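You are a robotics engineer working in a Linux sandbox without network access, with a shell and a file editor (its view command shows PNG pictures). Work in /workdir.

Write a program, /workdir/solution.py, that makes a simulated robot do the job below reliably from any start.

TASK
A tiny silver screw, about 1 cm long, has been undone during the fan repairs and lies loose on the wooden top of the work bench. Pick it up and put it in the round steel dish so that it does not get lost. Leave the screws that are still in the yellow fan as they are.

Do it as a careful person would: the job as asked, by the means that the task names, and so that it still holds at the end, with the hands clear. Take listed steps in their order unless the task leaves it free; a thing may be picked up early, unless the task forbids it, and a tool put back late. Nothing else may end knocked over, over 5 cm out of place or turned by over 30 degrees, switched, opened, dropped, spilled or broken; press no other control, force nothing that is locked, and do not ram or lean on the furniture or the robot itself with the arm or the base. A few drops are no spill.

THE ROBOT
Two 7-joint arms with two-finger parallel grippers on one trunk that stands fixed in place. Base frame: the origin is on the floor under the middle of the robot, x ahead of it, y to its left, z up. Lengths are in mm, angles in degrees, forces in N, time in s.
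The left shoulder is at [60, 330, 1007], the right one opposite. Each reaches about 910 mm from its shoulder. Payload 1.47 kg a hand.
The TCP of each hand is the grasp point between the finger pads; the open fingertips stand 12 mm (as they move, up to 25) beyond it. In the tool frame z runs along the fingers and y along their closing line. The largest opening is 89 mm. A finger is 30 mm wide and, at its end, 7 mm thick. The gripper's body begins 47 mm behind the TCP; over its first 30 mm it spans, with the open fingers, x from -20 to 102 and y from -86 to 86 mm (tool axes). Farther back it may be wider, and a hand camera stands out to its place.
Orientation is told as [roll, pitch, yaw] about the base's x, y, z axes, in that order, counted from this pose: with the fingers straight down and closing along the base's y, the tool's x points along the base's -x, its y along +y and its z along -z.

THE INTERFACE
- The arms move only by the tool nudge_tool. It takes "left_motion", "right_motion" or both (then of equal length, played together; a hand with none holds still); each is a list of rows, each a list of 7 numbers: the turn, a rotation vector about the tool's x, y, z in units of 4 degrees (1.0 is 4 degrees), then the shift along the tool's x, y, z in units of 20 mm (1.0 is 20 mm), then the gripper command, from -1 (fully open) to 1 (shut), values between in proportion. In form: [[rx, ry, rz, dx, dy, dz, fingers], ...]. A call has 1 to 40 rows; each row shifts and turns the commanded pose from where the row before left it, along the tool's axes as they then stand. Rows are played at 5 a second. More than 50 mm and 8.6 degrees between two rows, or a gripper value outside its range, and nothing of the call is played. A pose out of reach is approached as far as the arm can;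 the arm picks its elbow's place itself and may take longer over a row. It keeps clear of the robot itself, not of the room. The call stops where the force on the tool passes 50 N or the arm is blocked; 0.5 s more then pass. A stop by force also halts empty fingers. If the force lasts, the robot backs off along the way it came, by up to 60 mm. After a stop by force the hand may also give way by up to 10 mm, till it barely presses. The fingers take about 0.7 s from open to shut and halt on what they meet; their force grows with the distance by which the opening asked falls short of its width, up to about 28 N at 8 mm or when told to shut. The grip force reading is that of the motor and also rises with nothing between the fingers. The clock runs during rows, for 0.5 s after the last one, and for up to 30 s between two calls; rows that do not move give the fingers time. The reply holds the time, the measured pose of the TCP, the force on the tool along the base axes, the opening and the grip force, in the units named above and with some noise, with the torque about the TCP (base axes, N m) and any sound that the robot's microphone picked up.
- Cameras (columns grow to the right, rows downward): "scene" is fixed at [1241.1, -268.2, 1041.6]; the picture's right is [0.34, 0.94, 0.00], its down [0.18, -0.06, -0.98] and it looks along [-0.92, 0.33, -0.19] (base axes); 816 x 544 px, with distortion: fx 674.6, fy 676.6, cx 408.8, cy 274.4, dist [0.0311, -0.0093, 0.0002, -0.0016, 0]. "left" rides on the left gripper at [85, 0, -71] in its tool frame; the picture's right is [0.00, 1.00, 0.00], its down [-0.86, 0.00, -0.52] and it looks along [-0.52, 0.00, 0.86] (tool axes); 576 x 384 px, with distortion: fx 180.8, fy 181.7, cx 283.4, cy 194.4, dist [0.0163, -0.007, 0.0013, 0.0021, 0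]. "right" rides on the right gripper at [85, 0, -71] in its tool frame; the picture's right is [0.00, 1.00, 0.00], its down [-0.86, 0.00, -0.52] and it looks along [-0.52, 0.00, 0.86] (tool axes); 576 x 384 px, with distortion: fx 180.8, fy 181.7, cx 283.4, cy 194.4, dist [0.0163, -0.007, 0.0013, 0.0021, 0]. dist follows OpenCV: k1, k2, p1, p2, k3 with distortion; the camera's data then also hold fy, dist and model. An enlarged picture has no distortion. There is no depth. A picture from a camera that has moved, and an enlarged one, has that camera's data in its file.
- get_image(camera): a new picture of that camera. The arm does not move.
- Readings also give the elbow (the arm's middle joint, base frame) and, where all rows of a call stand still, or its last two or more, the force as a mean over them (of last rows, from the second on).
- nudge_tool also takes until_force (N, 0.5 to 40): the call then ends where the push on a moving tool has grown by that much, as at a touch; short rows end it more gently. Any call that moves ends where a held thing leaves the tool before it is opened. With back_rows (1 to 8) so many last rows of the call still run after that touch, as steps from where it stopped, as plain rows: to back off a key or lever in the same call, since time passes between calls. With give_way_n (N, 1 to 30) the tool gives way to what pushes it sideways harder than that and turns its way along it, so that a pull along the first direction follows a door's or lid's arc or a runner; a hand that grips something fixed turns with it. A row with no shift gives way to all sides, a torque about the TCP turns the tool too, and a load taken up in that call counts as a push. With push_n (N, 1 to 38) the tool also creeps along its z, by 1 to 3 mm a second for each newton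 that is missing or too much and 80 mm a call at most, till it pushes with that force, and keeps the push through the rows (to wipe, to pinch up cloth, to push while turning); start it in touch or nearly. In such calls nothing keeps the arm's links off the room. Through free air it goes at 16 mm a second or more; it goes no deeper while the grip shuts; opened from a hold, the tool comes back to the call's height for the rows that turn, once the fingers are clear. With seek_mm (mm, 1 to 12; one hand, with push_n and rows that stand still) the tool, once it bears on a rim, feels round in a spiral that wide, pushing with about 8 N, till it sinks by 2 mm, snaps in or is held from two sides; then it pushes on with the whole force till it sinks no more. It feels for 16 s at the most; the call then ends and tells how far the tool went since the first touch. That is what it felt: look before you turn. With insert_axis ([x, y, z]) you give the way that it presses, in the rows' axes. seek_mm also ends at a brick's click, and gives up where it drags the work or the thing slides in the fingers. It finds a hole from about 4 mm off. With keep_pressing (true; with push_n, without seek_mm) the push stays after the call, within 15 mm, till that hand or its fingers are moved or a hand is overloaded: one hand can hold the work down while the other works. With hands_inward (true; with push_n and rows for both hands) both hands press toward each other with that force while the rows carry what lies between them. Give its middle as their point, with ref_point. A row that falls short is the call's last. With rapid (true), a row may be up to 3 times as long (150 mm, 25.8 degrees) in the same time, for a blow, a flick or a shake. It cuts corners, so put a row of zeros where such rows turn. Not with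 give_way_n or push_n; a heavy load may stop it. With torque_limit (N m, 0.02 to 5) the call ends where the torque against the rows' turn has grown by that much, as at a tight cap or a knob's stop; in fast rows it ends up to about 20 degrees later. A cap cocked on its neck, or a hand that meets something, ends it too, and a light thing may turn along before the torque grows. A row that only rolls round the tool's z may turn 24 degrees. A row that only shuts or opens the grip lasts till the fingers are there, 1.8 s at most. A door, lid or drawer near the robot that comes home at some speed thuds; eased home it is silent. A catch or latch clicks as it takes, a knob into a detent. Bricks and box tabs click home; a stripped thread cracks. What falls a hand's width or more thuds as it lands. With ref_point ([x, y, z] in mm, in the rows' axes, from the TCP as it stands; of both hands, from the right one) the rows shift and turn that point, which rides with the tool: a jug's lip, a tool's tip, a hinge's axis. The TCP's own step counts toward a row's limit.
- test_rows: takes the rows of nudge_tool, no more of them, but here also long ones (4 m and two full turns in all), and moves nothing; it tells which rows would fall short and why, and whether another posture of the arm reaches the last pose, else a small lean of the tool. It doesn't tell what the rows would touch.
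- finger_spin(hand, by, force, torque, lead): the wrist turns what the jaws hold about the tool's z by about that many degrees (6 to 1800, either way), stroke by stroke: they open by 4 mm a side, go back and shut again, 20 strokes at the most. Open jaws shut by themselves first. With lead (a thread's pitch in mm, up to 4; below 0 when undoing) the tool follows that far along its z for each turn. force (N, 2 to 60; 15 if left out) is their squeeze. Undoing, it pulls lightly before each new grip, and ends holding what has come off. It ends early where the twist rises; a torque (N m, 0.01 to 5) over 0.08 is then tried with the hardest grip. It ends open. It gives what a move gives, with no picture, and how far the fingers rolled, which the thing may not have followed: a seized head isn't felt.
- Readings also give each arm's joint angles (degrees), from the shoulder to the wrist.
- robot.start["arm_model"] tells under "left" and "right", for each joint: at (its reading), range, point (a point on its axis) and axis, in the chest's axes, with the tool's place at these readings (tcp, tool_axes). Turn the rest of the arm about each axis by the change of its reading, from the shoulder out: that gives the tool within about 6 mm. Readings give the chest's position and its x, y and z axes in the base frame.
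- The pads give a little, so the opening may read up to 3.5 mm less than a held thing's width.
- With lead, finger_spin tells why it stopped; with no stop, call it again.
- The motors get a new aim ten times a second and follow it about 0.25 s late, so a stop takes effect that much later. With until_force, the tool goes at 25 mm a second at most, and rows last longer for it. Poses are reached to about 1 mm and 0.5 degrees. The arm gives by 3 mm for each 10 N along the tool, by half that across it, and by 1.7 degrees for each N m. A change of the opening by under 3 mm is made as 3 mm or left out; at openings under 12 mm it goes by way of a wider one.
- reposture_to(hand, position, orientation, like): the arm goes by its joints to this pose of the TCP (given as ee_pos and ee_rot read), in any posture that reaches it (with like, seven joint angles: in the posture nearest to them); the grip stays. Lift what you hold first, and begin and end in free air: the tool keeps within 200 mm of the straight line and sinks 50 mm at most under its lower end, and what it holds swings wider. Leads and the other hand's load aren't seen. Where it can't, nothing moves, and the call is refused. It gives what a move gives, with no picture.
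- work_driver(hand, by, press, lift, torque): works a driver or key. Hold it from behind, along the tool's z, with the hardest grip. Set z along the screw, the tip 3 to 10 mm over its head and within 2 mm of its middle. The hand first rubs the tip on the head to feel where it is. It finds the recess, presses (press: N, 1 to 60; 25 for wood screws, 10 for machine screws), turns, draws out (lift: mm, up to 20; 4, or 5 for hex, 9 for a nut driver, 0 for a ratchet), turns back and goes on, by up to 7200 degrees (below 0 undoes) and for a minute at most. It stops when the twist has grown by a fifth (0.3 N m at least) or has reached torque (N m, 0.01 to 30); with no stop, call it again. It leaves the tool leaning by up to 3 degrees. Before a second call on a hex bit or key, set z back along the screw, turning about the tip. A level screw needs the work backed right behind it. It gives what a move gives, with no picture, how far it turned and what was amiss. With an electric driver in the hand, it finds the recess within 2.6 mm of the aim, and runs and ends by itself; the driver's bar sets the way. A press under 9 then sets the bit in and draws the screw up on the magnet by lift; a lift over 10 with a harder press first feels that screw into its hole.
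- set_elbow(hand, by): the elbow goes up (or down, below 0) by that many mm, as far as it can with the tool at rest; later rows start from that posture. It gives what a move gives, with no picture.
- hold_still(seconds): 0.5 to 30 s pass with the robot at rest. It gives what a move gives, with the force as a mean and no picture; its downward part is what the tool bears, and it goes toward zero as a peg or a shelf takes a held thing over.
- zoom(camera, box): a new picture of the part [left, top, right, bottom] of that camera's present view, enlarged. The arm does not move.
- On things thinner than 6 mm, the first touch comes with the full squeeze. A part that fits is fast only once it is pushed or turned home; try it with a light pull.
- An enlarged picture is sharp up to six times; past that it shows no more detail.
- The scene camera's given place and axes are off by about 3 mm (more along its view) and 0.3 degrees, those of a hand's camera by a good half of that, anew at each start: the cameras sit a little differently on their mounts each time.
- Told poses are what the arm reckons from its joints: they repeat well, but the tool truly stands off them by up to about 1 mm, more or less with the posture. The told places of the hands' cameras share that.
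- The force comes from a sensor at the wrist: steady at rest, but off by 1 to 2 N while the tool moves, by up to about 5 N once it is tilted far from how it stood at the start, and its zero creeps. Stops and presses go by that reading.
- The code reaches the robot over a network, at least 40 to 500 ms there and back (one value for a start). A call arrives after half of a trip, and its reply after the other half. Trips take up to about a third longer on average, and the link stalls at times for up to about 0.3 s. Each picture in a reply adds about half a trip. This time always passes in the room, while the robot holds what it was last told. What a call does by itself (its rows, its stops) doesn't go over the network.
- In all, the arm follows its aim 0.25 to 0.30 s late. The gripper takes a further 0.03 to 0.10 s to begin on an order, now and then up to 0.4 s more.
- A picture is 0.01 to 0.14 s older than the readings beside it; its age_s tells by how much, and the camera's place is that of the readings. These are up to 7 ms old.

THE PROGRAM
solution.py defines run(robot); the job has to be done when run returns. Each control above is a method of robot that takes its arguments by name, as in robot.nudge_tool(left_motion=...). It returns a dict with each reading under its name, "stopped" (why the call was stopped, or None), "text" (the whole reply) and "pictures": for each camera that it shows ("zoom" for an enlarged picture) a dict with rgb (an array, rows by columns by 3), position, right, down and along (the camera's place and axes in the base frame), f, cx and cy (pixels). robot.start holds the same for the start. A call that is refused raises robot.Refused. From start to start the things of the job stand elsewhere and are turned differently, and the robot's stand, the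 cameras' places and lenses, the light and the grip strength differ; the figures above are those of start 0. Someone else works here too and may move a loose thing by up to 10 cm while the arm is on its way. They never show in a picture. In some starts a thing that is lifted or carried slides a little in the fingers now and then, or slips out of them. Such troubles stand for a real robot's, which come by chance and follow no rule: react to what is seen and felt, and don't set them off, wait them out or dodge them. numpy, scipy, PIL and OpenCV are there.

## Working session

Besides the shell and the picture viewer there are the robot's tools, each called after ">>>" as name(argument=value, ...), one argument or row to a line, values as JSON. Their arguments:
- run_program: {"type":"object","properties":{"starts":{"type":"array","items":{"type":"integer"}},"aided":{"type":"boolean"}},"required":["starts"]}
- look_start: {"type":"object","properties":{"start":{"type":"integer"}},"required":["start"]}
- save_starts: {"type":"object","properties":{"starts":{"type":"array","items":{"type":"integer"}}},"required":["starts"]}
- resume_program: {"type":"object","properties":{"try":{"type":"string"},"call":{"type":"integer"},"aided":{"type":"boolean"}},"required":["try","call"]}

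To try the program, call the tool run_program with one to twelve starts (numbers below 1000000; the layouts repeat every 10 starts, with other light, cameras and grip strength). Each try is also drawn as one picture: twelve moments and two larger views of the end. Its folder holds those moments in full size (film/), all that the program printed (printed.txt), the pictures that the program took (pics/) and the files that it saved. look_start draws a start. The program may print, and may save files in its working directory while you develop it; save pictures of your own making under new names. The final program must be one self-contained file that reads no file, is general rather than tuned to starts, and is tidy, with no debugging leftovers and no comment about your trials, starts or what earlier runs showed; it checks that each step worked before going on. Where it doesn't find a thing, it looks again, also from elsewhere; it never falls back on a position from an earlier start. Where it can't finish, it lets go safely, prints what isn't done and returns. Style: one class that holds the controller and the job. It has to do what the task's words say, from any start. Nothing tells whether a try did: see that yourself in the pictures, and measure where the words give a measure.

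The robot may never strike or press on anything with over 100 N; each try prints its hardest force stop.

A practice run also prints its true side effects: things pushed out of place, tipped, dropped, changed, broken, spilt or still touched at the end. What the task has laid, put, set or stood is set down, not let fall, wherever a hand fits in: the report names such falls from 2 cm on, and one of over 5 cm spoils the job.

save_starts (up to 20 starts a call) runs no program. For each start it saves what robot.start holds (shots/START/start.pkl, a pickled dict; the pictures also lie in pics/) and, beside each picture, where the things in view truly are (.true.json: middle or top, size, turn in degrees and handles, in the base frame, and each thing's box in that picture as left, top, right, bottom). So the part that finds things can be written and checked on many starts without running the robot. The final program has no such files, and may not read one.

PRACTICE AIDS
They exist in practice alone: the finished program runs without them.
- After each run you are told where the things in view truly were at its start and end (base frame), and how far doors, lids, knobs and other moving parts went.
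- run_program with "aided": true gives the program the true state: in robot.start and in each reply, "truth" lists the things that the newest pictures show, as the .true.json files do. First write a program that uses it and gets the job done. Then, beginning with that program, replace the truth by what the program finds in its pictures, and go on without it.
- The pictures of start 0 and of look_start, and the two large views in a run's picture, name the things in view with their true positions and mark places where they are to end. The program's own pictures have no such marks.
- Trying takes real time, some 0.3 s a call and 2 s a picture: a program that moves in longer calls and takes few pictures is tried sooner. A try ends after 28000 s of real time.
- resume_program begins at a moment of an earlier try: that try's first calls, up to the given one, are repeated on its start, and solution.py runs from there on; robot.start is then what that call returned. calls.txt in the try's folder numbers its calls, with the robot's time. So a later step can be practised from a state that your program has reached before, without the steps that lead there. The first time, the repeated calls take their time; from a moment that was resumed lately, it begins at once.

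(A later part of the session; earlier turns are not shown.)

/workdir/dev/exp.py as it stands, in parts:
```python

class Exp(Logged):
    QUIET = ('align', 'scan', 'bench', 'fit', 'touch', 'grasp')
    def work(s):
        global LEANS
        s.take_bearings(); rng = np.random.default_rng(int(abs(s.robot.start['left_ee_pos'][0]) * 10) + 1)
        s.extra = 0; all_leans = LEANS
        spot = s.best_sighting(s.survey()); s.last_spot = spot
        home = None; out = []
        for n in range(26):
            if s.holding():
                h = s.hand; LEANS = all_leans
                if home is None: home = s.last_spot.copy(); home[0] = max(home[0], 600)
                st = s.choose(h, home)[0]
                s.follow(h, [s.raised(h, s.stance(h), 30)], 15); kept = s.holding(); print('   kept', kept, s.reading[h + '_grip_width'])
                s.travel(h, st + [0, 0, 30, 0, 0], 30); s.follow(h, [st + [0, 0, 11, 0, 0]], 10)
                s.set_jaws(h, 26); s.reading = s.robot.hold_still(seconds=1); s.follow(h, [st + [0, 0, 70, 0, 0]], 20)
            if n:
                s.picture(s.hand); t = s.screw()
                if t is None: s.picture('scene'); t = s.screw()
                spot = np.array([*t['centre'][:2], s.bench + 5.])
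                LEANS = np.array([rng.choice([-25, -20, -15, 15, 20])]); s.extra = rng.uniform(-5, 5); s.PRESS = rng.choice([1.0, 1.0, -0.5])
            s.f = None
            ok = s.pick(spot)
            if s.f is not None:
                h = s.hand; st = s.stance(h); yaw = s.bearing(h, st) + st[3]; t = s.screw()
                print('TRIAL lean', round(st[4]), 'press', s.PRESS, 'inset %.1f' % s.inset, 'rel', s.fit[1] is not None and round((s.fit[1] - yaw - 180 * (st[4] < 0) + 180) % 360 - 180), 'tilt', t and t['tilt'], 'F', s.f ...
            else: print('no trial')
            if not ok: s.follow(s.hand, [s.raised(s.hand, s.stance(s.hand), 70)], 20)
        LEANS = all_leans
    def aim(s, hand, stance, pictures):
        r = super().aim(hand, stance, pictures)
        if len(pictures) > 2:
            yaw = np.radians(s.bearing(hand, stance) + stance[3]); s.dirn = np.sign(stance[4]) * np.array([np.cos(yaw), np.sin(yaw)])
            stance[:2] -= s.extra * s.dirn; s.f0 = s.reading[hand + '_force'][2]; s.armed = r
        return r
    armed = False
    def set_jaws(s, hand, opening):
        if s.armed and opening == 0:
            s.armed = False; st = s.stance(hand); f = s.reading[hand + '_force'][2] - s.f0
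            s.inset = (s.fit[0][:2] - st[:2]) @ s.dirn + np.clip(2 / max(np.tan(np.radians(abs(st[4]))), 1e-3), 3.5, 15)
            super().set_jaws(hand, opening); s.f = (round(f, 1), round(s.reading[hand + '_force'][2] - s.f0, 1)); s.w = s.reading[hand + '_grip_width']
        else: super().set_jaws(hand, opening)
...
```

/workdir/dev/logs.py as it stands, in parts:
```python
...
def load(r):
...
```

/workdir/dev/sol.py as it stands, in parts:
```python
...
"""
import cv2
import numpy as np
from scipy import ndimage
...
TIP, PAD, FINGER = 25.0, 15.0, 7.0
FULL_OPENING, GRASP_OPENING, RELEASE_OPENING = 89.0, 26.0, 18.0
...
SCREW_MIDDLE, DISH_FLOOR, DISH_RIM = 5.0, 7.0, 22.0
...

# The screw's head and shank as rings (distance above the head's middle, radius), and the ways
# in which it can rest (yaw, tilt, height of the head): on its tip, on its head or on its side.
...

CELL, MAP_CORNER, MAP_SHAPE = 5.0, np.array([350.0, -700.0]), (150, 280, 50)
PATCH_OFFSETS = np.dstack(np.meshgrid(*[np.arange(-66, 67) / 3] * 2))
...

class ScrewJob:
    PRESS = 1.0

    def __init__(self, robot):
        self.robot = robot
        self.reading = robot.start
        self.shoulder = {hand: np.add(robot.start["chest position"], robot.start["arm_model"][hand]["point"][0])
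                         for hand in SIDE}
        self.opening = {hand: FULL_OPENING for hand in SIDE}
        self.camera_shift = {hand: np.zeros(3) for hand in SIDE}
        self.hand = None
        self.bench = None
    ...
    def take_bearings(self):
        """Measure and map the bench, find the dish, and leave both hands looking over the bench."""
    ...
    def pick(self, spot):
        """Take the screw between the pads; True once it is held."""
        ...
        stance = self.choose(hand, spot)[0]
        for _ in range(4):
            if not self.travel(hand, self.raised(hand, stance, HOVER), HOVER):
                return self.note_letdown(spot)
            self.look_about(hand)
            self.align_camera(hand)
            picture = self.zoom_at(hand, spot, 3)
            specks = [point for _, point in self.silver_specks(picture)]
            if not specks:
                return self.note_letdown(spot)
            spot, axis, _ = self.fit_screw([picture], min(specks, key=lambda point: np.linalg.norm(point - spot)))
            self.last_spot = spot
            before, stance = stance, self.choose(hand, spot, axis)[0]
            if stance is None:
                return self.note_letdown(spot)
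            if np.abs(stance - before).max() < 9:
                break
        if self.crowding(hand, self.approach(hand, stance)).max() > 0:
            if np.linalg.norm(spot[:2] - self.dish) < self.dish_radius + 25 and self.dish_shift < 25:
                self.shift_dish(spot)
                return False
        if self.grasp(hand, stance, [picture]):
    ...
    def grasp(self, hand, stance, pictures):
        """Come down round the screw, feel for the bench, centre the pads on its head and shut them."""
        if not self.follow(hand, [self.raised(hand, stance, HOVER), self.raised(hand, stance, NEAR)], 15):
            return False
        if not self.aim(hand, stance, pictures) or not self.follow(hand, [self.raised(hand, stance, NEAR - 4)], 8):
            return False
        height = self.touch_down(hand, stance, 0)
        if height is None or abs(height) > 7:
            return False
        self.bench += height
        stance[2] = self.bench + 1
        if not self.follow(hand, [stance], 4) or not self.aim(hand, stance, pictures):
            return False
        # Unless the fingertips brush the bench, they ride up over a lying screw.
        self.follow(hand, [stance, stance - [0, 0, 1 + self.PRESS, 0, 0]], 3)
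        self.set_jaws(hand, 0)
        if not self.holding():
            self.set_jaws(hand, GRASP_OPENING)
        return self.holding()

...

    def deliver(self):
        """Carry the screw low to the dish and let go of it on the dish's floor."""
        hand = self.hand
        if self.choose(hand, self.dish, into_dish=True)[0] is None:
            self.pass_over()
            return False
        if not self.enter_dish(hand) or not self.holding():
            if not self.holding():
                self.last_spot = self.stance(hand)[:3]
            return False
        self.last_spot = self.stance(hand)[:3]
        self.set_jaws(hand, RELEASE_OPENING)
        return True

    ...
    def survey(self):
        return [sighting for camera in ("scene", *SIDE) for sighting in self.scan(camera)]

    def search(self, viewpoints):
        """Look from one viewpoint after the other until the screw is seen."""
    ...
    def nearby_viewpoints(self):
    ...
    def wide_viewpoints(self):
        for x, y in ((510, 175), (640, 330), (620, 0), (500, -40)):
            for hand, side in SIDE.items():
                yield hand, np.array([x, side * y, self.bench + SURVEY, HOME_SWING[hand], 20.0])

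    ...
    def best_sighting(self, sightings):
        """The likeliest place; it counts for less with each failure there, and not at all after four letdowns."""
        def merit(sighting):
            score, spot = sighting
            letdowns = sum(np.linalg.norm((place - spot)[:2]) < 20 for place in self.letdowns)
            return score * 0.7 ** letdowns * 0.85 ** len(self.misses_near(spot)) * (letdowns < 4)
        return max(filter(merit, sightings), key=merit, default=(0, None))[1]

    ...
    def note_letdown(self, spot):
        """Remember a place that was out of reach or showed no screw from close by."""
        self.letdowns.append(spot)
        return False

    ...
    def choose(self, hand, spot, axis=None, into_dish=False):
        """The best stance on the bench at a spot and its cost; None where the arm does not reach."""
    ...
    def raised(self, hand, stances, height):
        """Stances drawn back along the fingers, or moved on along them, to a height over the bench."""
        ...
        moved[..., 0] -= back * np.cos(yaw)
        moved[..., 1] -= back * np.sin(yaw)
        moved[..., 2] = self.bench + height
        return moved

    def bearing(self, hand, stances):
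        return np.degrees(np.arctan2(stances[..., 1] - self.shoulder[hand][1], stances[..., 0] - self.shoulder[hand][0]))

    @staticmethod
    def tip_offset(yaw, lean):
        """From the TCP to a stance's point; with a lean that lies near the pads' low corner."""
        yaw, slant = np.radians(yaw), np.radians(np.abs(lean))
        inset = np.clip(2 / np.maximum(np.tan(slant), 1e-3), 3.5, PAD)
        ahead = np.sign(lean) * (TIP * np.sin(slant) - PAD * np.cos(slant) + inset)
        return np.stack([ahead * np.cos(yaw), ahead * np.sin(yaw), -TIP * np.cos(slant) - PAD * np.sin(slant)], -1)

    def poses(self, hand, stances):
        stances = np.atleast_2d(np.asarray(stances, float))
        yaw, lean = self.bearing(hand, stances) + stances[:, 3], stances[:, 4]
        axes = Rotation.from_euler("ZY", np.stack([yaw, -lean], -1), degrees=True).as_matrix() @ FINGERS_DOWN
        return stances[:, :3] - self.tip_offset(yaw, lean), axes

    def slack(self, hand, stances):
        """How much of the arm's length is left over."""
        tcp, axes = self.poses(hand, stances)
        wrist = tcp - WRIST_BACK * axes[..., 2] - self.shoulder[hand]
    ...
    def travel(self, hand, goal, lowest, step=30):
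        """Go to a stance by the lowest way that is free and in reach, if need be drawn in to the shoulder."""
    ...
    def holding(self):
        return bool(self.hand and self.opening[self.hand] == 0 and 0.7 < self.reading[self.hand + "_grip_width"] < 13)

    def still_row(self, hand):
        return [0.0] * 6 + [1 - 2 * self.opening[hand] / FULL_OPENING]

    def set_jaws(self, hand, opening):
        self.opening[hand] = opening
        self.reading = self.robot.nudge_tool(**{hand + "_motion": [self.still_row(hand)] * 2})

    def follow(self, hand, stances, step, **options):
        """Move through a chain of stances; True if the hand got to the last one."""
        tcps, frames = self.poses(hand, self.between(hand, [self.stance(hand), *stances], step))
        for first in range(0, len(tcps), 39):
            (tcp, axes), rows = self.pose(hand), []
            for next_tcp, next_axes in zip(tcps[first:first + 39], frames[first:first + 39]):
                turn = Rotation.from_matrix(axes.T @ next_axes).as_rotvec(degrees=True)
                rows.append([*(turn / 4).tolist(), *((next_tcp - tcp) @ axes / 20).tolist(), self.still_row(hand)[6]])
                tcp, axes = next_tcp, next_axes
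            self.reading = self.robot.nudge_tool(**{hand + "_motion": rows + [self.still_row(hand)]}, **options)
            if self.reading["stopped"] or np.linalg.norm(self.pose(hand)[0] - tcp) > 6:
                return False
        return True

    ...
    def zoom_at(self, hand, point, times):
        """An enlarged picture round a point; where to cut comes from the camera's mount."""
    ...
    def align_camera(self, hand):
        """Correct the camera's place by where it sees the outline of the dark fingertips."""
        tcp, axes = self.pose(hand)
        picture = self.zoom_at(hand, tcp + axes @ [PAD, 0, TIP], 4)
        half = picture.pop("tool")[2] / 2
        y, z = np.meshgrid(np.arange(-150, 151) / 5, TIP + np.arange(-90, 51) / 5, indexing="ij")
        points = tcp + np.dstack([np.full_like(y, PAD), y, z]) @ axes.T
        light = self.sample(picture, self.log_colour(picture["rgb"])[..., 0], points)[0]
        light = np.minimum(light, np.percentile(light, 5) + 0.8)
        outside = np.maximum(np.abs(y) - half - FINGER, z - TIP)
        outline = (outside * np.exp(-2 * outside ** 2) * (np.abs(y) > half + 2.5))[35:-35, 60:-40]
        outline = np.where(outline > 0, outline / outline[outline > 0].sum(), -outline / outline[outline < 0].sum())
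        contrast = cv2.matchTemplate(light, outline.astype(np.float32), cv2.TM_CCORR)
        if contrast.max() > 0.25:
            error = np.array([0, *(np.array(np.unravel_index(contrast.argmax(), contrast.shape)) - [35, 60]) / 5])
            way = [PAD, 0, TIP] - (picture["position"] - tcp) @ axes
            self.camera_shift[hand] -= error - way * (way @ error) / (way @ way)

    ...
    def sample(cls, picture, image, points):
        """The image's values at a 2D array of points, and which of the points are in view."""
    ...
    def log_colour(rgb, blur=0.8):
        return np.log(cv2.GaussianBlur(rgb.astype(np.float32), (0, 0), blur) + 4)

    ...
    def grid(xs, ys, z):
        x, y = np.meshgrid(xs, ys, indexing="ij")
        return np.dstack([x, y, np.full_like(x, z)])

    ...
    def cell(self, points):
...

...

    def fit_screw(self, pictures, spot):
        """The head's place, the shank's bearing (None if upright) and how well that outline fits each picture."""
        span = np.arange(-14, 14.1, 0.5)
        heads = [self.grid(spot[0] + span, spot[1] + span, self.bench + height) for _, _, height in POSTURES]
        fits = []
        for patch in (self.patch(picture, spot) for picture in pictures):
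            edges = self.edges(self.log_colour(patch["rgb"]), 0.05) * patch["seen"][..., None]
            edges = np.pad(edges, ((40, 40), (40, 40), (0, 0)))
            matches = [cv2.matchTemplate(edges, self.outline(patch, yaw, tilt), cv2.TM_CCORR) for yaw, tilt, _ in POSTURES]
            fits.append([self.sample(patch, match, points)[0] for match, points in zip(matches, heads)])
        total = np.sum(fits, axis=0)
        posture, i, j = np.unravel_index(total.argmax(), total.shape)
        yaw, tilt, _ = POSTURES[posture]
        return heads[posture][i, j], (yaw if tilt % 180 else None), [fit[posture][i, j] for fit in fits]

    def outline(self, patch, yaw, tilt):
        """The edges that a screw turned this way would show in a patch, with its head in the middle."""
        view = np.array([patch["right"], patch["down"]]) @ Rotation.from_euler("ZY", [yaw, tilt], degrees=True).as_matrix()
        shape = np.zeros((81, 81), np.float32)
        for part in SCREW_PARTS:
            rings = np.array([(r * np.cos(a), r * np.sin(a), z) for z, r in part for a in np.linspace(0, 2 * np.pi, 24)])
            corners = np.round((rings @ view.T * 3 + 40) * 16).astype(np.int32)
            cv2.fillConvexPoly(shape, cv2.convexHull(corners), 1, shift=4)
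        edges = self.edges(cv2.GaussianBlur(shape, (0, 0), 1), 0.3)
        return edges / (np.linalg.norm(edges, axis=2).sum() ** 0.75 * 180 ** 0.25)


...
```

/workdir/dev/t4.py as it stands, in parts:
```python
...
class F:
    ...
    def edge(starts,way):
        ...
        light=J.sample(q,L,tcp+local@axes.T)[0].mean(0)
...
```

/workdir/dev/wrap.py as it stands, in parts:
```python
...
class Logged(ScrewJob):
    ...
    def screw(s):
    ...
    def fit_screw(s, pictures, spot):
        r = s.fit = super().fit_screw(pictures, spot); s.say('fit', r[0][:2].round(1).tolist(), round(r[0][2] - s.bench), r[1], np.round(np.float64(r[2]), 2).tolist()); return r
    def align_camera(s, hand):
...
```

View /workdir/m.png

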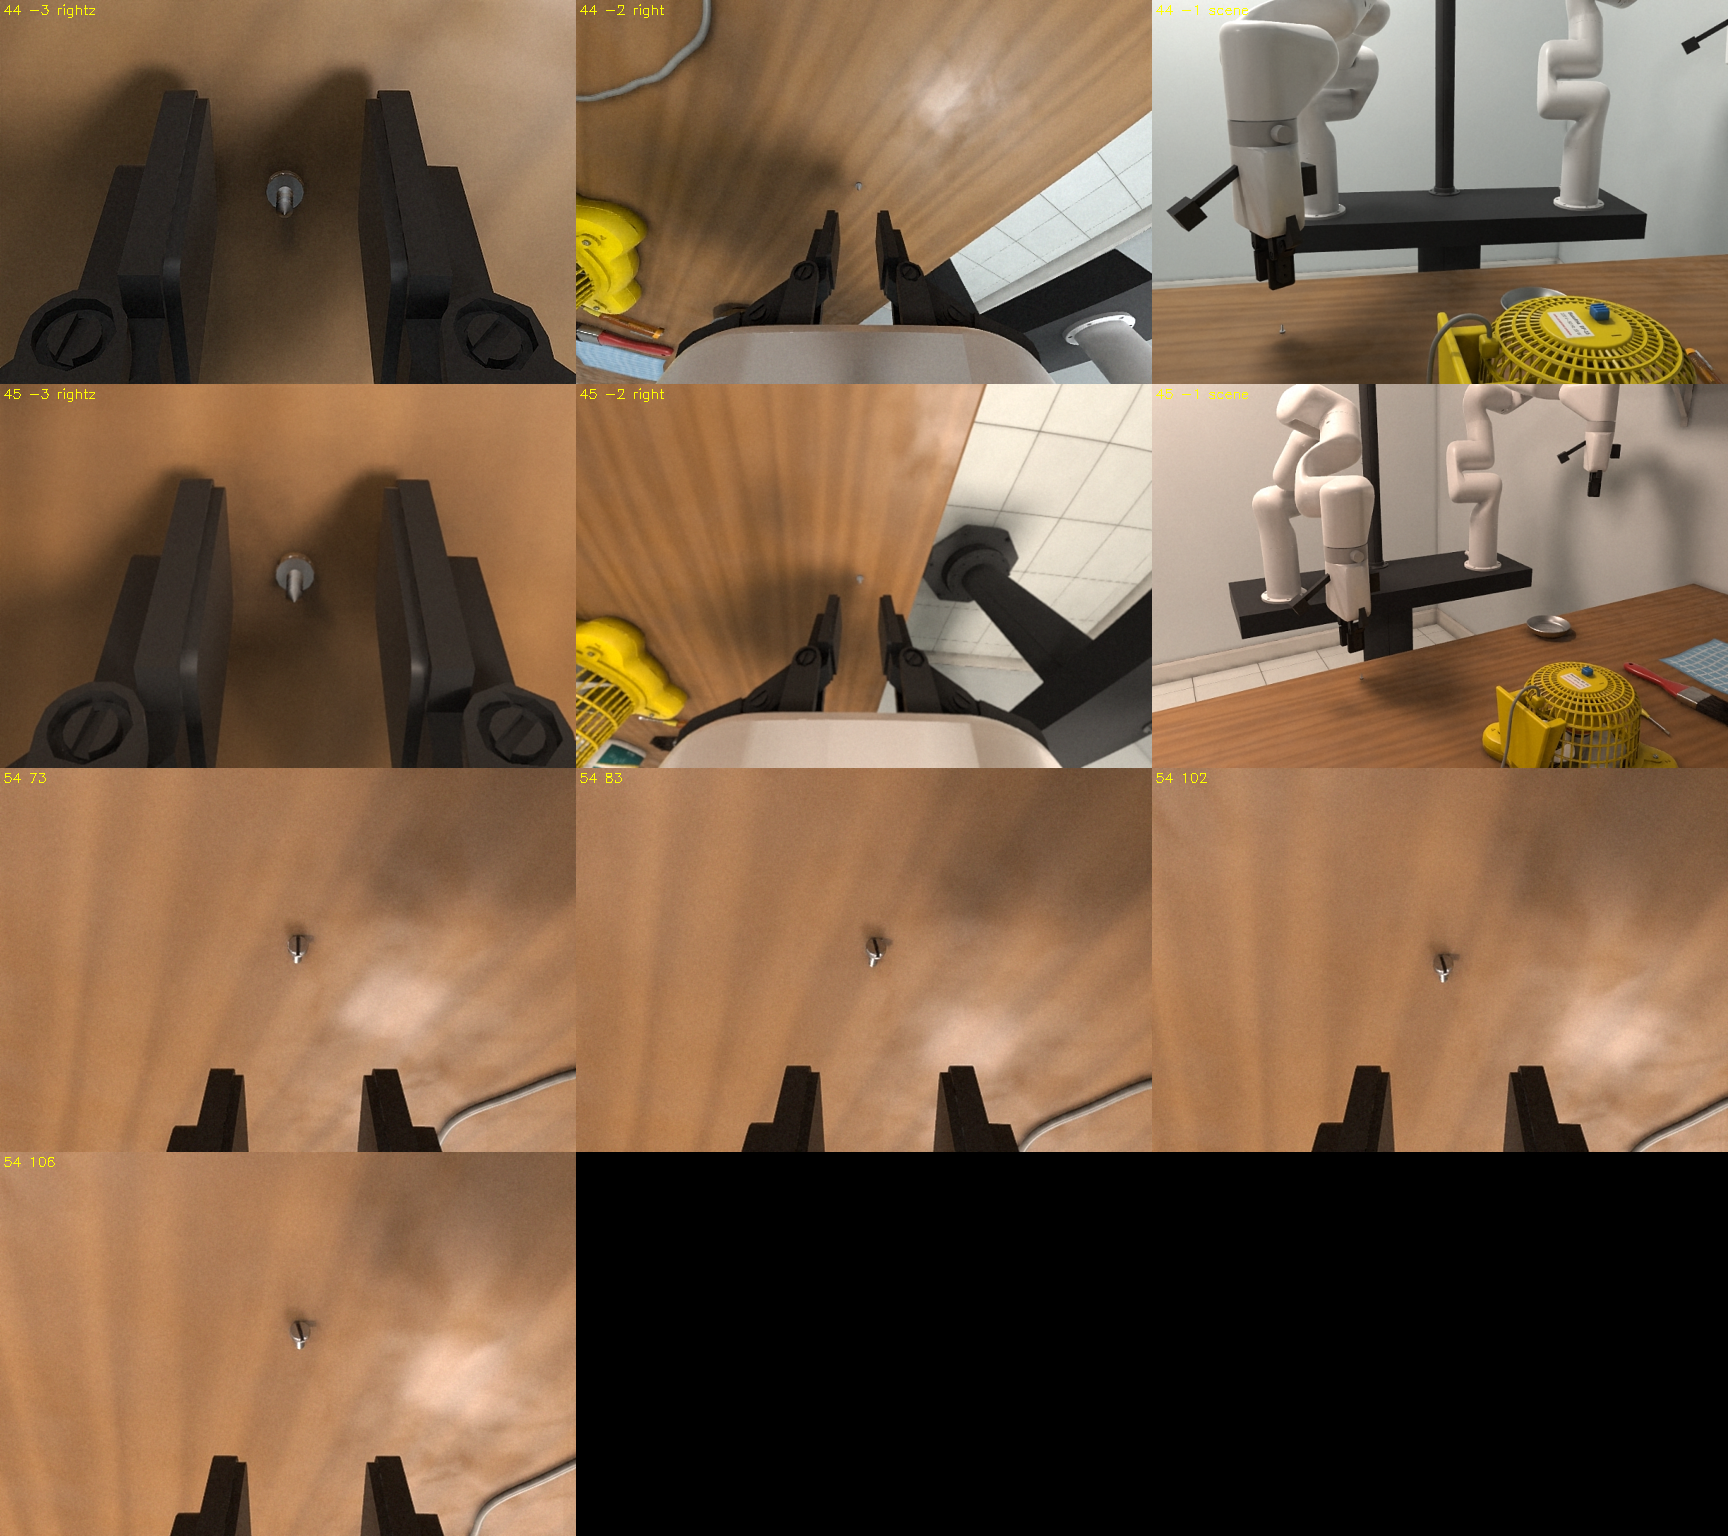

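```bash
cd /workdir/dev && cat > bias.py <<'E'
import pickle,numpy as np,sys,glob
from sol import ScrewJob as S
j=S.__new__(S)
for r in sorted(sum([glob.glob('/workdir/runs/'+a) for a in sys.argv[1:]],[])):
    L=pickle.load(open(f'{r}/log.pkl','rb')); out=[]; wrong=0; neg=[]
    for i in range(3,len(L)-2):
        if L[i-1][0]=='align' and all(L[k][0]=='close' and 'z' in L[k][1] for k in (i,i+1,i+2)):
            t=[x for x in L[i+2][3]['truth'] or [] if 'spare fan' in x['name']]
            if not t: continue
            t=t[0]; c=np.array(t['centre']); j.bench=L[i+2][3]['bench']
            ps=[L[k][2] for k in (i,i+1,i+2)]
            head,axis,f=j.fit_screw(ps,np.append(c[:2],765))[:3]
            if (axis is None)!=(t['tilt'] in (0,180)): wrong+=1; continue
            if axis is not None: head[:2]-=3.9*np.array([np.cos(np.radians(axis)),np.sin(np.radians(axis))])
            w=(c-ps[2]['position']); el=np.degrees(np.arctan2(-w[2],np.linalg.norm(w[:2]))); w=w[:2]/np.linalg.norm(w[:2])
            d=(head-c)[:2]; out.append((d@w,d[0]*w[1]-d[1]*w[0],el,d@w*np.sin(np.radians(el)),f[2],j.bench-760))
            for a in (0,1.5,3,4.5):
                q=np.append(c[:2]+25*np.array([np.cos(a),np.sin(a)]),765); neg.append(j.fit_screw(ps[:1],q)[2][0])
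    o=np.array(out)
    if len(o): print(r[-11:],len(o),'wrong',wrong,'along,side,elev,perp,fit,bench',o.mean(0).round(2),'sd',o.std(0).round(2),'minfit',o[:,4].min().round(2),'neg max',np.sort(neg)[-3:].round(2))
E
python3 bias.py '008_*' '007_*'
```

```text
007_start30 5 wrong 0 along,side,elev,perp,fit,bench [-1.85 -0.16 49.26 -1.42  0.36  0.18] sd [0.67 0.3  9.66 0.68 0.11 0.1 ] minfit 0.2 neg max [0.24 0.33 0.34]
007_start33 3 wrong 0 along,side,elev,perp,fit,bench [-1.74 -0.18 55.36 -1.42  0.52  0.71] sd [0.16 0.15 8.88 0.23 0.04 0.07] minfit 0.46 neg max [0.14 0.15 0.15]
007_start35 5 wrong 0 along,side,elev,perp,fit,bench [-1.32e+00  3.70e-01  4.68e+01 -9.40e-01  5.00e-01  2.00e-02] sd [ 0.39  0.33 14.67  0.4   0.05  0.11] minfit 0.43 neg max [0.15 0.16 0.19]
007_start37 6 wrong 0 along,side,elev,perp,fit,bench [-1.32 -0.09 50.41 -0.99  0.46 -0.38] sd [0.28 0.61 9.81 0.17 0.07 0.22] minfit 0.34 neg max [0.28 0.28 0.34]
008_start44 18 wrong 0 along,side,elev,perp,fit,bench [-0.74  0.5  54.82 -0.52  0.46 -0.67] sd [ 0.73  0.57 15.48  0.52  0.08  0.14] minfit 0.28 neg max [0.17 0.19 0.22]
008_start45 9 wrong 0 along,side,elev,perp,fit,bench [-1.57  0.27 57.16 -1.01  0.5   0.24] sd [ 2.66  0.51 15.16  1.42  0.04  0.11] minfit 0.42 neg max [0.16 0.17 0.21]
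008_start54 20 wrong 2 along,side,elev,perp,fit,bench [-0.65 -0.06 58.03 -0.54  0.45  0.19] sd [ 0.7   0.43 13.15  0.62  0.09  0.09] minfit 0.23 neg max [0.21 0.22 0.25]
```

```bash
cd /workdir/dev && cat > ed.py <<'E'
class Ed:
    def __init__(s,f='sol.py'): s.f=f; s.s=open(f).read()
    def rep(s,a,b,n=1):
        assert s.s.count(a)==n,(a,s.s.count(a)); s.s=s.s.replace(a,b)
    def between(s,a,b,new):
        i=s.s.index(a); j=s.s.index(b,i); s.s=s.s[:i]+new+s.s[j:]
    def save(s): open(s.f,'w').write(s.s)
E
python3 - <<'E'
from ed import Ed
e=Ed()
e.between("# The screw's head and shank as rings","CELL, MAP_CORNER",'''# The screw's head and shank as rings: (distance above the head's middle, radius).
SCREW_PARTS = [[(1, 3.35), (-1, 3.35)], [(0, 1.35), (-9, 1.35), (-10.8, 0.3)]]
# The screw rests on its point, on its head or on its side; head and tips are the heights of
# its head and of the fingertips that take it. On its side, they have to brush the bench.
Posture = namedtuple("Posture", "yaw tilt head tips")
POSTURES = [Posture(None, 0, 9.5, 1), Posture(None, 180, 1, 3), *(Posture(yaw, 76, 3.4, -1) for yaw in range(0, 360, 15))]

''')
e.rep('"""\nimport cv2','"""\nfrom collections import namedtuple\n\nimport cv2')
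e.rep('''    PRESS = 1.0

''','')
e.rep('''            if not specks:
                return self.note_letdown(spot)
            spot, axis, _ = self.fit_screw([picture], min(specks, key=lambda point: np.linalg.norm(point - spot)))
            self.last_spot = spot
            before, stance = stance, self.choose(hand, spot, axis)[0]
''','''            nearest = min(specks, key=lambda point: np.linalg.norm(point - spot), default=spot)
            head, posture, fit = self.fit_screw([picture], nearest)
            # A head that mirrors the wood shows no silver, but on bare wood its outline will do.
            if not specks and (fit < 0.3 or self.room[self.cell(head)] < 15):
                return self.note_letdown(spot)
            spot = self.last_spot = head
            before, stance = stance, self.choose(hand, spot, posture.yaw)[0]
''')
e.between('''        if not self.follow(hand, [stance], 4) or not self.aim(''','''    def deliver(self):''','''        posture = self.follow(hand, [stance], 4) and self.aim(hand, stance, pictures)
        if not posture:
            return False
        self.follow(hand, [stance, np.array([*stance[:2], self.bench + posture.tips, *stance[3:]])], 3)
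        self.set_jaws(hand, 0, steps=self.STEPS)
        if not self.holding():
            self.set_jaws(hand, GRASP_OPENING)
        return self.holding()

    def aim(self, hand, stance, pictures):
        """Set the stance on the screw's head, by one more picture; its posture, or None if it has gone."""
        spot = np.append(stance[:2], self.bench + SCREW_MIDDLE)
        pictures.append(self.zoom_at(hand, spot, 4))
        head, posture, fit = self.fit_screw(pictures, spot)
        stance[:2] = head[:2]
        return posture if fit > 0.17 else None

''')
e.rep("class ScrewJob:\n","class ScrewJob:\n    STEPS = 6\n\n")
e.rep("np.clip(2 / np.maximum(np.tan(slant), 1e-3), 3.5, PAD)","np.clip(1.1 / np.maximum(np.tan(slant), 1e-3), 2, PAD)")
e.between("    def still_row(self, hand):","    def follow(self",'''    @staticmethod
    def still_row(opening):
        return [0.0] * 6 + [float(1 - 2 * opening / FULL_OPENING)]

    def set_jaws(self, hand, opening, steps=1):
        openings = [*np.linspace(self.opening[hand], opening, steps + 1)[1:], opening]
        self.opening[hand] = opening
        self.reading = self.robot.nudge_tool(**{hand + "_motion": [self.still_row(width) for width in openings]})

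''')
e.rep('''        for first in range(0, len(tcps), 39):''','''        still = self.still_row(self.opening[hand])
        for first in range(0, len(tcps), 39):''')
e.rep("self.still_row(hand)[6]","still[6]"); e.rep("[self.still_row(hand)]","[still]")
e.rep('''        picture = self.zoom_at(hand, tcp + axes @ [PAD, 0, TIP], 4)''','''        edge = np.array([PAD - 1, 0, TIP])
        picture = self.zoom_at(hand, tcp + axes @ edge, 4)''')
e.rep("np.full_like(y, PAD), y, z]","np.full_like(y, edge[0]), y, z]")
e.rep('''way = [PAD, 0, TIP] - (picture''','''way = edge - (picture''')
e.between("    def fit_screw(self","        shape = np.zeros((81, 81)",'''    def fit_screw(self, pictures, spot):
        """The head's place and the posture whose outline fits best, and how well it fits the last picture."""
        span = np.arange(-14, 14.1, 0.5)
        heads = [self.grid(spot[0] + span, spot[1] + span, self.bench + posture.head) for posture in POSTURES]
        fits = []
        for patch in (self.patch(picture, spot) for picture in pictures):
            edges = self.edges(self.log_colour(patch["rgb"]), 0.05) * patch["seen"][..., None]
            edges = np.pad(edges, ((40, 40), (40, 40), (0, 0)))
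            matches = [cv2.matchTemplate(edges, self.outline(patch, posture), cv2.TM_CCORR) for posture in POSTURES]
            fits.append([self.sample(patch, match, points)[0] for match, points in zip(matches, heads)])
        total = np.sum(fits, axis=0)
        best, i, j = np.unravel_index(total.argmax(), total.shape)
        return heads[best][i, j], POSTURES[best], fits[-1][best][i, j]

    def outline(self, patch, posture):
        """The edges that a screw in this posture would show in a patch, with its head in the middle."""
        turn = Rotation.from_euler("ZY", [posture.yaw or 0, posture.tilt], degrees=True)
        view = np.array([patch["right"], patch["down"]]) @ turn.as_matrix()
''')
e.save()
e=Ed('wrap.py')
e.rep("round(r[0][2] - s.bench), r[1], np.round(np.float64(r[2]), 2).tolist())","r[1][:2], round(float(r[2]), 2))")
e.save()
open('exp.py','w').write('''

class Exp(Logged):
    QUIET = ('align', 'scan', 'bench', 'fit', 'touch', 'grasp')
    def work(s):
        global LEANS
        s.take_bearings(); rng = np.random.default_rng(int(abs(s.robot.start['left_ee_pos'][0]) * 10) + 1)
        s.extra = 0; all_leans = LEANS
        spot = s.best_sighting(s.survey()); s.last_spot = spot
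        home = None
        for n in range(24):
            LEANS = all_leans
            if s.holding():
                h = s.hand
                if home is None: home = s.last_spot.copy(); home[0] = 670
                st = s.choose(h, home, rng.uniform(0, 180))[0]
                s.follow(h, [s.raised(h, s.stance(h), 30)], 15)
                if s.holding(): s.travel(h, st + [0, 0, 30, 0, 0], 30)
                if not s.holding(): print('   LOST')
                else:
                    s.follow(h, [st + [0, 0, 12, 0, 0]], 10); s.set_jaws(h, 26); s.follow(h, [st + [0, 0, 5, 0, 0]], 10)
                    a = np.radians(s.bearing(h, st) + st[3] + 90); s.follow(h, [st + [17 * np.cos(a), 17 * np.sin(a), 5, 0, 0]], 20)
                s.last_spot = s.stance(h)[:3]
            if n:
                spot = s.search(s.nearby_viewpoints())
                if spot is None: print('wide'); spot = s.search(s.wide_viewpoints())
                LEANS = np.array([rng.choice([-30, -25, -20, -15, -10, 10, 15, 20])]); s.extra = rng.uniform(-2, 2); s.STEPS = rng.choice([1, 6, 6])
            s.f = None
            ok = s.pick(spot)
            if s.f is not None:
                h = s.hand; st = s.stance(h); yaw = s.bearing(h, st) + st[3]; t = s.screw(); p = s.fit[1]
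                print('T', round(st[4]), 'steps', s.STEPS, 'in %.1f' % s.inset, 'rel', p.yaw is not None and round((p.yaw - yaw - 180 * (st[4] < 0) + 180) % 360 - 180), 'tilt', p.tilt, t and t['tilt'], 'F', *s.f, '->', s.w)
            else: print('no trial')
        LEANS = all_leans
    def aim(s, hand, stance, pictures):
        r = super().aim(hand, stance, pictures)
        if len(pictures) > 2:
            yaw = np.radians(s.bearing(hand, stance) + stance[3]); s.dirn = np.sign(stance[4]) * np.array([np.cos(yaw), np.sin(yaw)])
            stance[:2] -= s.extra * s.dirn; s.f0 = s.reading[hand + '_force'][2]; s.armed = r
        return r
    armed = False
    def set_jaws(s, hand, opening, steps=1):
        if s.armed and opening == 0:
            s.armed = False; st = s.stance(hand); f = s.reading[hand + '_force'][2] - s.f0
            s.inset = (s.fit[0][:2] - st[:2]) @ s.dirn + np.clip(1.1 / max(np.tan(np.radians(abs(st[4]))), 1e-3), 2, 15)
            super().set_jaws(hand, opening, steps); s.f = (round(f), round(s.reading[hand + '_force'][2] - s.f0)); s.w = s.reading[hand + '_grip_width']
        else: super().set_jaws(hand, opening, steps)
JOB = Exp
''')
E
cat sol.py wrap.py exp.py > ../solution.py && python3 -m py_compile ../solution.py && python3 -m pyflakes ../solution.py 2>/dev/null | head
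```

```text
(no output)
```

>>> run_program(
  starts=[64,55,65],
  aided=true,
)

```text
start 64: the program ran to its end; ended at 1139 s after 828 calls; force stops 0; side effects: none; picture: runs/009_start64/film.png
truly, at the start (base frame, mm): spare fan screw 1 middle [705.0, -258.0, 765.0], turned 105.0 degrees; screw dish middle [674.0, 20.0, 772.0], turned 100.0 degrees; spares drawer middle [722.0, -338.0, 644.0], slid to 0.0 (shut 0.0, open 320.0)
truly, at the end (base frame, mm): spare fan screw 1 middle [650.0, -284.0, 762.0], turned -83.0 degrees; screw dish middle [674.0, 20.0, 772.0], turned 100.0 degrees; desk fan cord middle [932.0, -314.0, 784.0]; desk fan plug middle [942.0, -317.0, 767.0], turned 102.0 degrees; desk fan motor cage middle [943.0, -45.0, 843.0], turned 2.0 degrees; desk fan switch middle [936.0, -22.0, 905.0], slid to 0.0 (shut 0.0, open 12.0); desk fan impeller middle [943.0, -36.0, 797.0], turned to -0.0 degrees (shut 0.0, open 360.0); desk fan screw 1 middle [864.0, 38.0, 792.0], turned 2.0 degrees; desk fan middle [943.0, -36.0, 776.0], turned 2.0 degrees; sponge middle [861.0, -599.0, 776.0]
truly, parts that move: spares drawer slides from 0 (shut) to 320 (open) mm: 0 at the start, 0 to 0 on the way, 0 at the end; tool drawer slides from 0 (shut) to 320 (open) mm: 0 at the start, 0 to 0 on the way, 0 at the end; desk fan impeller turns from 0 (shut) to 360 (open) degrees: -0 at the start, -0 to -0 on the way, -0 at the end; desk fan switch slides from 0 (shut) to 12 (open) mm: 0 at the start, 0 to 0 on the way, 0 at the end
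T 0 steps 6 in 15.0 rel False tilt 0 0 F 0 0 -> 6.7
T 15 steps 6 in 5.1 rel 180 tilt 76 75 F 2 0 -> 7.2
T -20 steps 6 in 2.2 rel -178 tilt 76 75 F 2 3 -> 7.2
T 15 steps 6 in 3.4 rel False tilt 180 180 F 0 0 -> 2.0
T -25 steps 1 in 3.1 rel False tilt 180 180 F 0 0 -> 2.0
T 15 steps 1 in 6.0 rel -178 tilt 76 74 F 2 2 -> 6.7
T -15 steps 6 in 5.5 rel -177 tilt 76 74 F 2 3 -> 7.2
T -10 steps 1 in 5.1 rel -21 tilt 76 75 F 2 2 -> 7.2
T -30 steps 6 in 1.0 rel -17 tilt 76 74 F 2 3 -> 7.2
T -20 steps 1 in 3.5 rel -175 tilt 76 74 F 2 3 -> 7.2
T 10 steps 1 in 5.5 rel False tilt 0 74 F 0 4 -> 0.0
T -25 steps 6 in 2.9 rel -171 tilt 76 74 F 2 3 -> 6.7
T -30 steps 6 in 1.5 rel False tilt 180 None F 0 0 -> 2.0
T -25 steps 1 in -0.4 rel False tilt 180 180 F 0 0 -> 2.0
T -15 steps 6 in 3.9 rel -3 tilt 76 75 F 2 3 -> 7.2
T -10 steps 6 in 7.7 rel -2 tilt 76 74 F 2 3 -> 6.7
T 15 steps 6 in 3.4 rel False tilt 0 74 F 0 4 -> 0.0
T -10 steps 6 in 6.2 rel 172 tilt 76 74 F 2 3 -> 7.2
T -30 steps 6 in 3.1 rel False tilt 180 180 F 0 0 -> 2.0
T 20 steps 1 in 3.0 rel False tilt 180 None F 0 0 -> 2.0
937 CALL 674 nudge_tool in follow/follow/travel force 1 stopped in row 22 (right hand): the held thing left the tool; the commanded pose is now the measured one
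937 FOLLOW FAILED right [670.0, -257.0, 790.0, 215.0, 0.0] [670.0, -257.0, 789.0, 215.0, 0.0] stopped in row 22 (right hand): the held thing left the tool; the commanded pose is now th [-1.2, 38.0, 10.1, 89.6, -7.6, 53.3, -30.8]
   LOST
T 9 steps 1 in 8.0 rel 6 tilt 76 74 F 3 2 -> 7.2
T -25 steps 1 in 1.3 rel 2 tilt 76 75 F 1 2 -> 7.2
T -30 steps 6 in 1.6 rel -5 tilt 76 75 F 1 0 -> 7.2
T -20 steps 6 in 3.6 rel -6 tilt 76 75 F 2 3 -> 7.2
The screw is in the dish.

start 55: the program ran to its end; ended at 968 s after 787 calls; force stops 0; side effects: none; picture: runs/009_start55/film.png
truly, at the start (base frame, mm): spare fan screw 1 middle [641.0, -302.0, 765.0], turned -90.0 degrees; screw dish middle [628.0, 169.0, 772.0], turned -79.0 degrees
truly, at the end (base frame, mm): spare fan screw 1 middle [646.0, -295.0, 765.0], turned -93.0 degrees; screw dish middle [628.0, 169.0, 772.0], turned -79.0 degrees; spares drawer middle [795.0, -383.0, 644.0], slid to 0.0 (shut 0.0, open 320.0); desk fan cord middle [1005.0, -359.0, 784.0]; desk fan plug middle [1014.0, -362.0, 767.0], turned 102.0 degrees; desk fan motor cage middle [1015.0, -90.0, 843.0], turned 2.0 degrees; desk fan switch middle [1009.0, -67.0, 905.0], slid to 0.0 (shut 0.0, open 12.0); desk fan screw 1 middle [937.0, -7.0, 792.0], turned 2.0 degrees; desk fan impeller middle [1015.0, -80.0, 797.0], turned to -0.0 degrees (shut 0.0, open 360.0)
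truly, parts that move: tool drawer slides from 0 (shut) to 320 (open) mm: 0 at the start, 0 to 0 on the way, 0 at the end; spares drawer slides from 0 (shut) to 320 (open) mm: 0 at the start, 0 to 0 on the way, 0 at the end; desk fan impeller turns from 0 (shut) to 360 (open) degrees: -0 at the start, -0 to -0 on the way, -0 at the end; desk fan switch slides from 0 (shut) to 12 (open) mm: 0 at the start, 0 to 0 on the way, 0 at the end
T 0 steps 6 in 15.0 rel False tilt 0 0 F 0 0 -> 7.0
T -10 steps 6 in 5.3 rel -177 tilt 76 74 F 3 3 -> 7.0
T -15 steps 6 in 5.3 rel False tilt 180 None F 0 0 -> 1.9
T -30 steps 6 in 2.3 rel 4 tilt 76 74 F 2 3 -> 6.7
T -25 steps 6 in 1.9 rel 172 tilt 76 75 F 2 3 -> 7.0
T 16 steps 1 in 2.0 rel False tilt 180 180 F 0 0 -> 1.9
T -25 steps 6 in 0.6 rel False tilt 180 180 F 0 0 -> 1.9
T 10 steps 6 in 7.5 rel -180 tilt 76 75 F 2 3 -> 6.7
T -30 steps 1 in 3.2 rel 179 tilt 76 75 F 2 2 -> 6.7
T 20 steps 6 in 3.7 rel False tilt 180 None F 0 0 -> 1.9
T -25 steps 6 in 1.4 rel False tilt 180 180 F 0 0 -> 1.9
T -20 steps 1 in 2.4 rel False tilt 180 180 F 0 0 -> 1.9
T 15 steps 6 in 5.3 rel -156 tilt 76 74 F 1 0 -> 7.0
T -10 steps 6 in 4.3 rel -6 tilt 76 75 F 2 3 -> 6.7
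T -30 steps 1 in 3.0 rel 1 tilt 76 75 F 3 3 -> 6.7
T 10 steps 6 in 8.6 rel -1 tilt 76 75 F 2 3 -> 7.0
T -25 steps 6 in 3.3 rel -178 tilt 76 74 F 2 3 -> 6.7
T -30 steps 6 in 2.4 rel False tilt 180 180 F 0 0 -> 1.9
732 CALL 595 nudge_tool in follow/follow/work force 1 stopped in row 4 (right hand): the held thing left the tool; the commanded pose is now the measured one
732 FOLLOW FAILED right [665.0, -336.0, 790.0, 255.0, -30.0] [665.0, -336.0, 790.0, 255.0, -30.0] stopped in row 4 (right hand): the held thing left the tool; the commanded pose is now the [-0.8, 35.2, -10.8, 96.9, 46.2, 55.0, -113.9]
   LOST
T 14 steps 6 in 4.3 rel -170 tilt 76 74 F 2 3 -> 7.0
T 15 steps 1 in 3.3 rel -174 tilt 76 75 F 3 4 -> 6.7
T -30 steps 1 in 3.3 rel False tilt 180 180 F 0 0 -> 1.9
T 15 steps 6 in 5.4 rel False tilt 180 None F 0 0 -> 1.9
T -15 steps 6 in 5.5 rel False tilt 180 180 F 0 0 -> 1.9
T -30 steps 1 in 3.0 rel False tilt 180 180 F 0 0 -> 1.9
The screw is in the dish.

start 65: the program ran to its end; ended at 850 s after 763 calls; force stops 0; side effects: none; picture: runs/009_start65/film.png
truly, at the start (base frame, mm): spare fan screw 1 middle [641.0, -302.0, 765.0], turned -90.0 degrees; screw dish middle [628.0, 169.0, 772.0], turned -79.0 degrees
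truly, at the end (base frame, mm): spare fan screw 1 middle [670.0, -369.0, 762.0], turned 28.0 degrees; screw dish middle [628.0, 169.0, 772.0], turned -79.0 degrees; spares drawer middle [795.0, -383.0, 644.0], slid to 0.0 (shut 0.0, open 320.0); desk fan screw 4 middle [942.0, -159.0, 792.0], turned 2.0 degrees; desk fan cord middle [1005.0, -359.0, 784.0]; desk fan plug middle [1014.0, -362.0, 767.0], turned 102.0 degrees; desk fan motor cage middle [1015.0, -90.0, 843.0], turned 2.0 degrees
truly, parts that move: tool drawer slides from 0 (shut) to 320 (open) mm: 0 at the start, 0 to 0 on the way, 0 at the end; spares drawer slides from 0 (shut) to 320 (open) mm: 0 at the start, 0 to 0 on the way, 0 at the end; desk fan impeller turns from 0 (shut) to 360 (open) degrees: -0 at the start, -0 to -0 on the way, -0 at the end; desk fan switch slides from 0 (shut) to 12 (open) mm: 0 at the start, 0 to 0 on the way, 0 at the end
no trial
T 15 steps 1 in 5.2 rel 18 tilt 76 75 F 1 6 -> 0.0
T 20 steps 6 in 3.4 rel 173 tilt 76 75 F 1 3 -> 7.0
T 15 steps 1 in 4.3 rel False tilt 180 None F 0 0 -> 1.9
T -10 steps 6 in 5.0 rel -165 tilt 76 75 F 2 2 -> 7.0
T -15 steps 6 in 5.5 rel False tilt 180 180 F 0 0 -> 1.9
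T 15 steps 6 in 4.3 rel False tilt 180 None F 0 0 -> 1.9
T 20 steps 6 in 1.6 rel 5 tilt 76 74 F 3 3 -> 6.7
T -15 steps 6 in 5.4 rel 179 tilt 76 75 F 2 3 -> 6.7
T -25 steps 6 in 2.6 rel False tilt 180 180 F 0 0 -> 1.9
T -20 steps 6 in 3.5 rel -178 tilt 76 74 F 2 3 -> 6.7
T 10 steps 1 in 6.9 rel False tilt 180 None F 0 0 -> 1.9
T 20 steps 6 in 4.4 rel False tilt 180 180 F 0 0 -> 1.9
T -20 steps 6 in 1.4 rel False tilt 180 None F 0 0 -> 1.9
T -20 steps 6 in 4.6 rel -22 tilt 76 75 F 2 3 -> 7.0
T -25 steps 6 in 1.9 rel -2 tilt 76 74 F 3 3 -> 7.0
T 15 steps 6 in 4.8 rel -177 tilt 76 75 F 2 3 -> 6.7
T -10 steps 6 in 7.0 rel -1 tilt 76 75 F 2 3 -> 6.7
T -30 steps 6 in 2.4 rel 91 tilt 76 75 F 2 3 -> 2.6
T 20 steps 1 in 2.0 rel False tilt 0 74 F 0 2 -> 0.0
T -20 steps 1 in 1.0 rel 74 tilt 76 74 F 2 2 -> 2.6
T -15 steps 6 in 1.7 rel -171 tilt 76 74 F 2 3 -> 6.7
T -20 steps 6 in 3.5 rel 178 tilt 76 74 F 1 3 -> 6.7
T 15 steps 1 in 6.2 rel -3 tilt 76 74 F 2 2 -> 6.7
The screw is in the dish.
```

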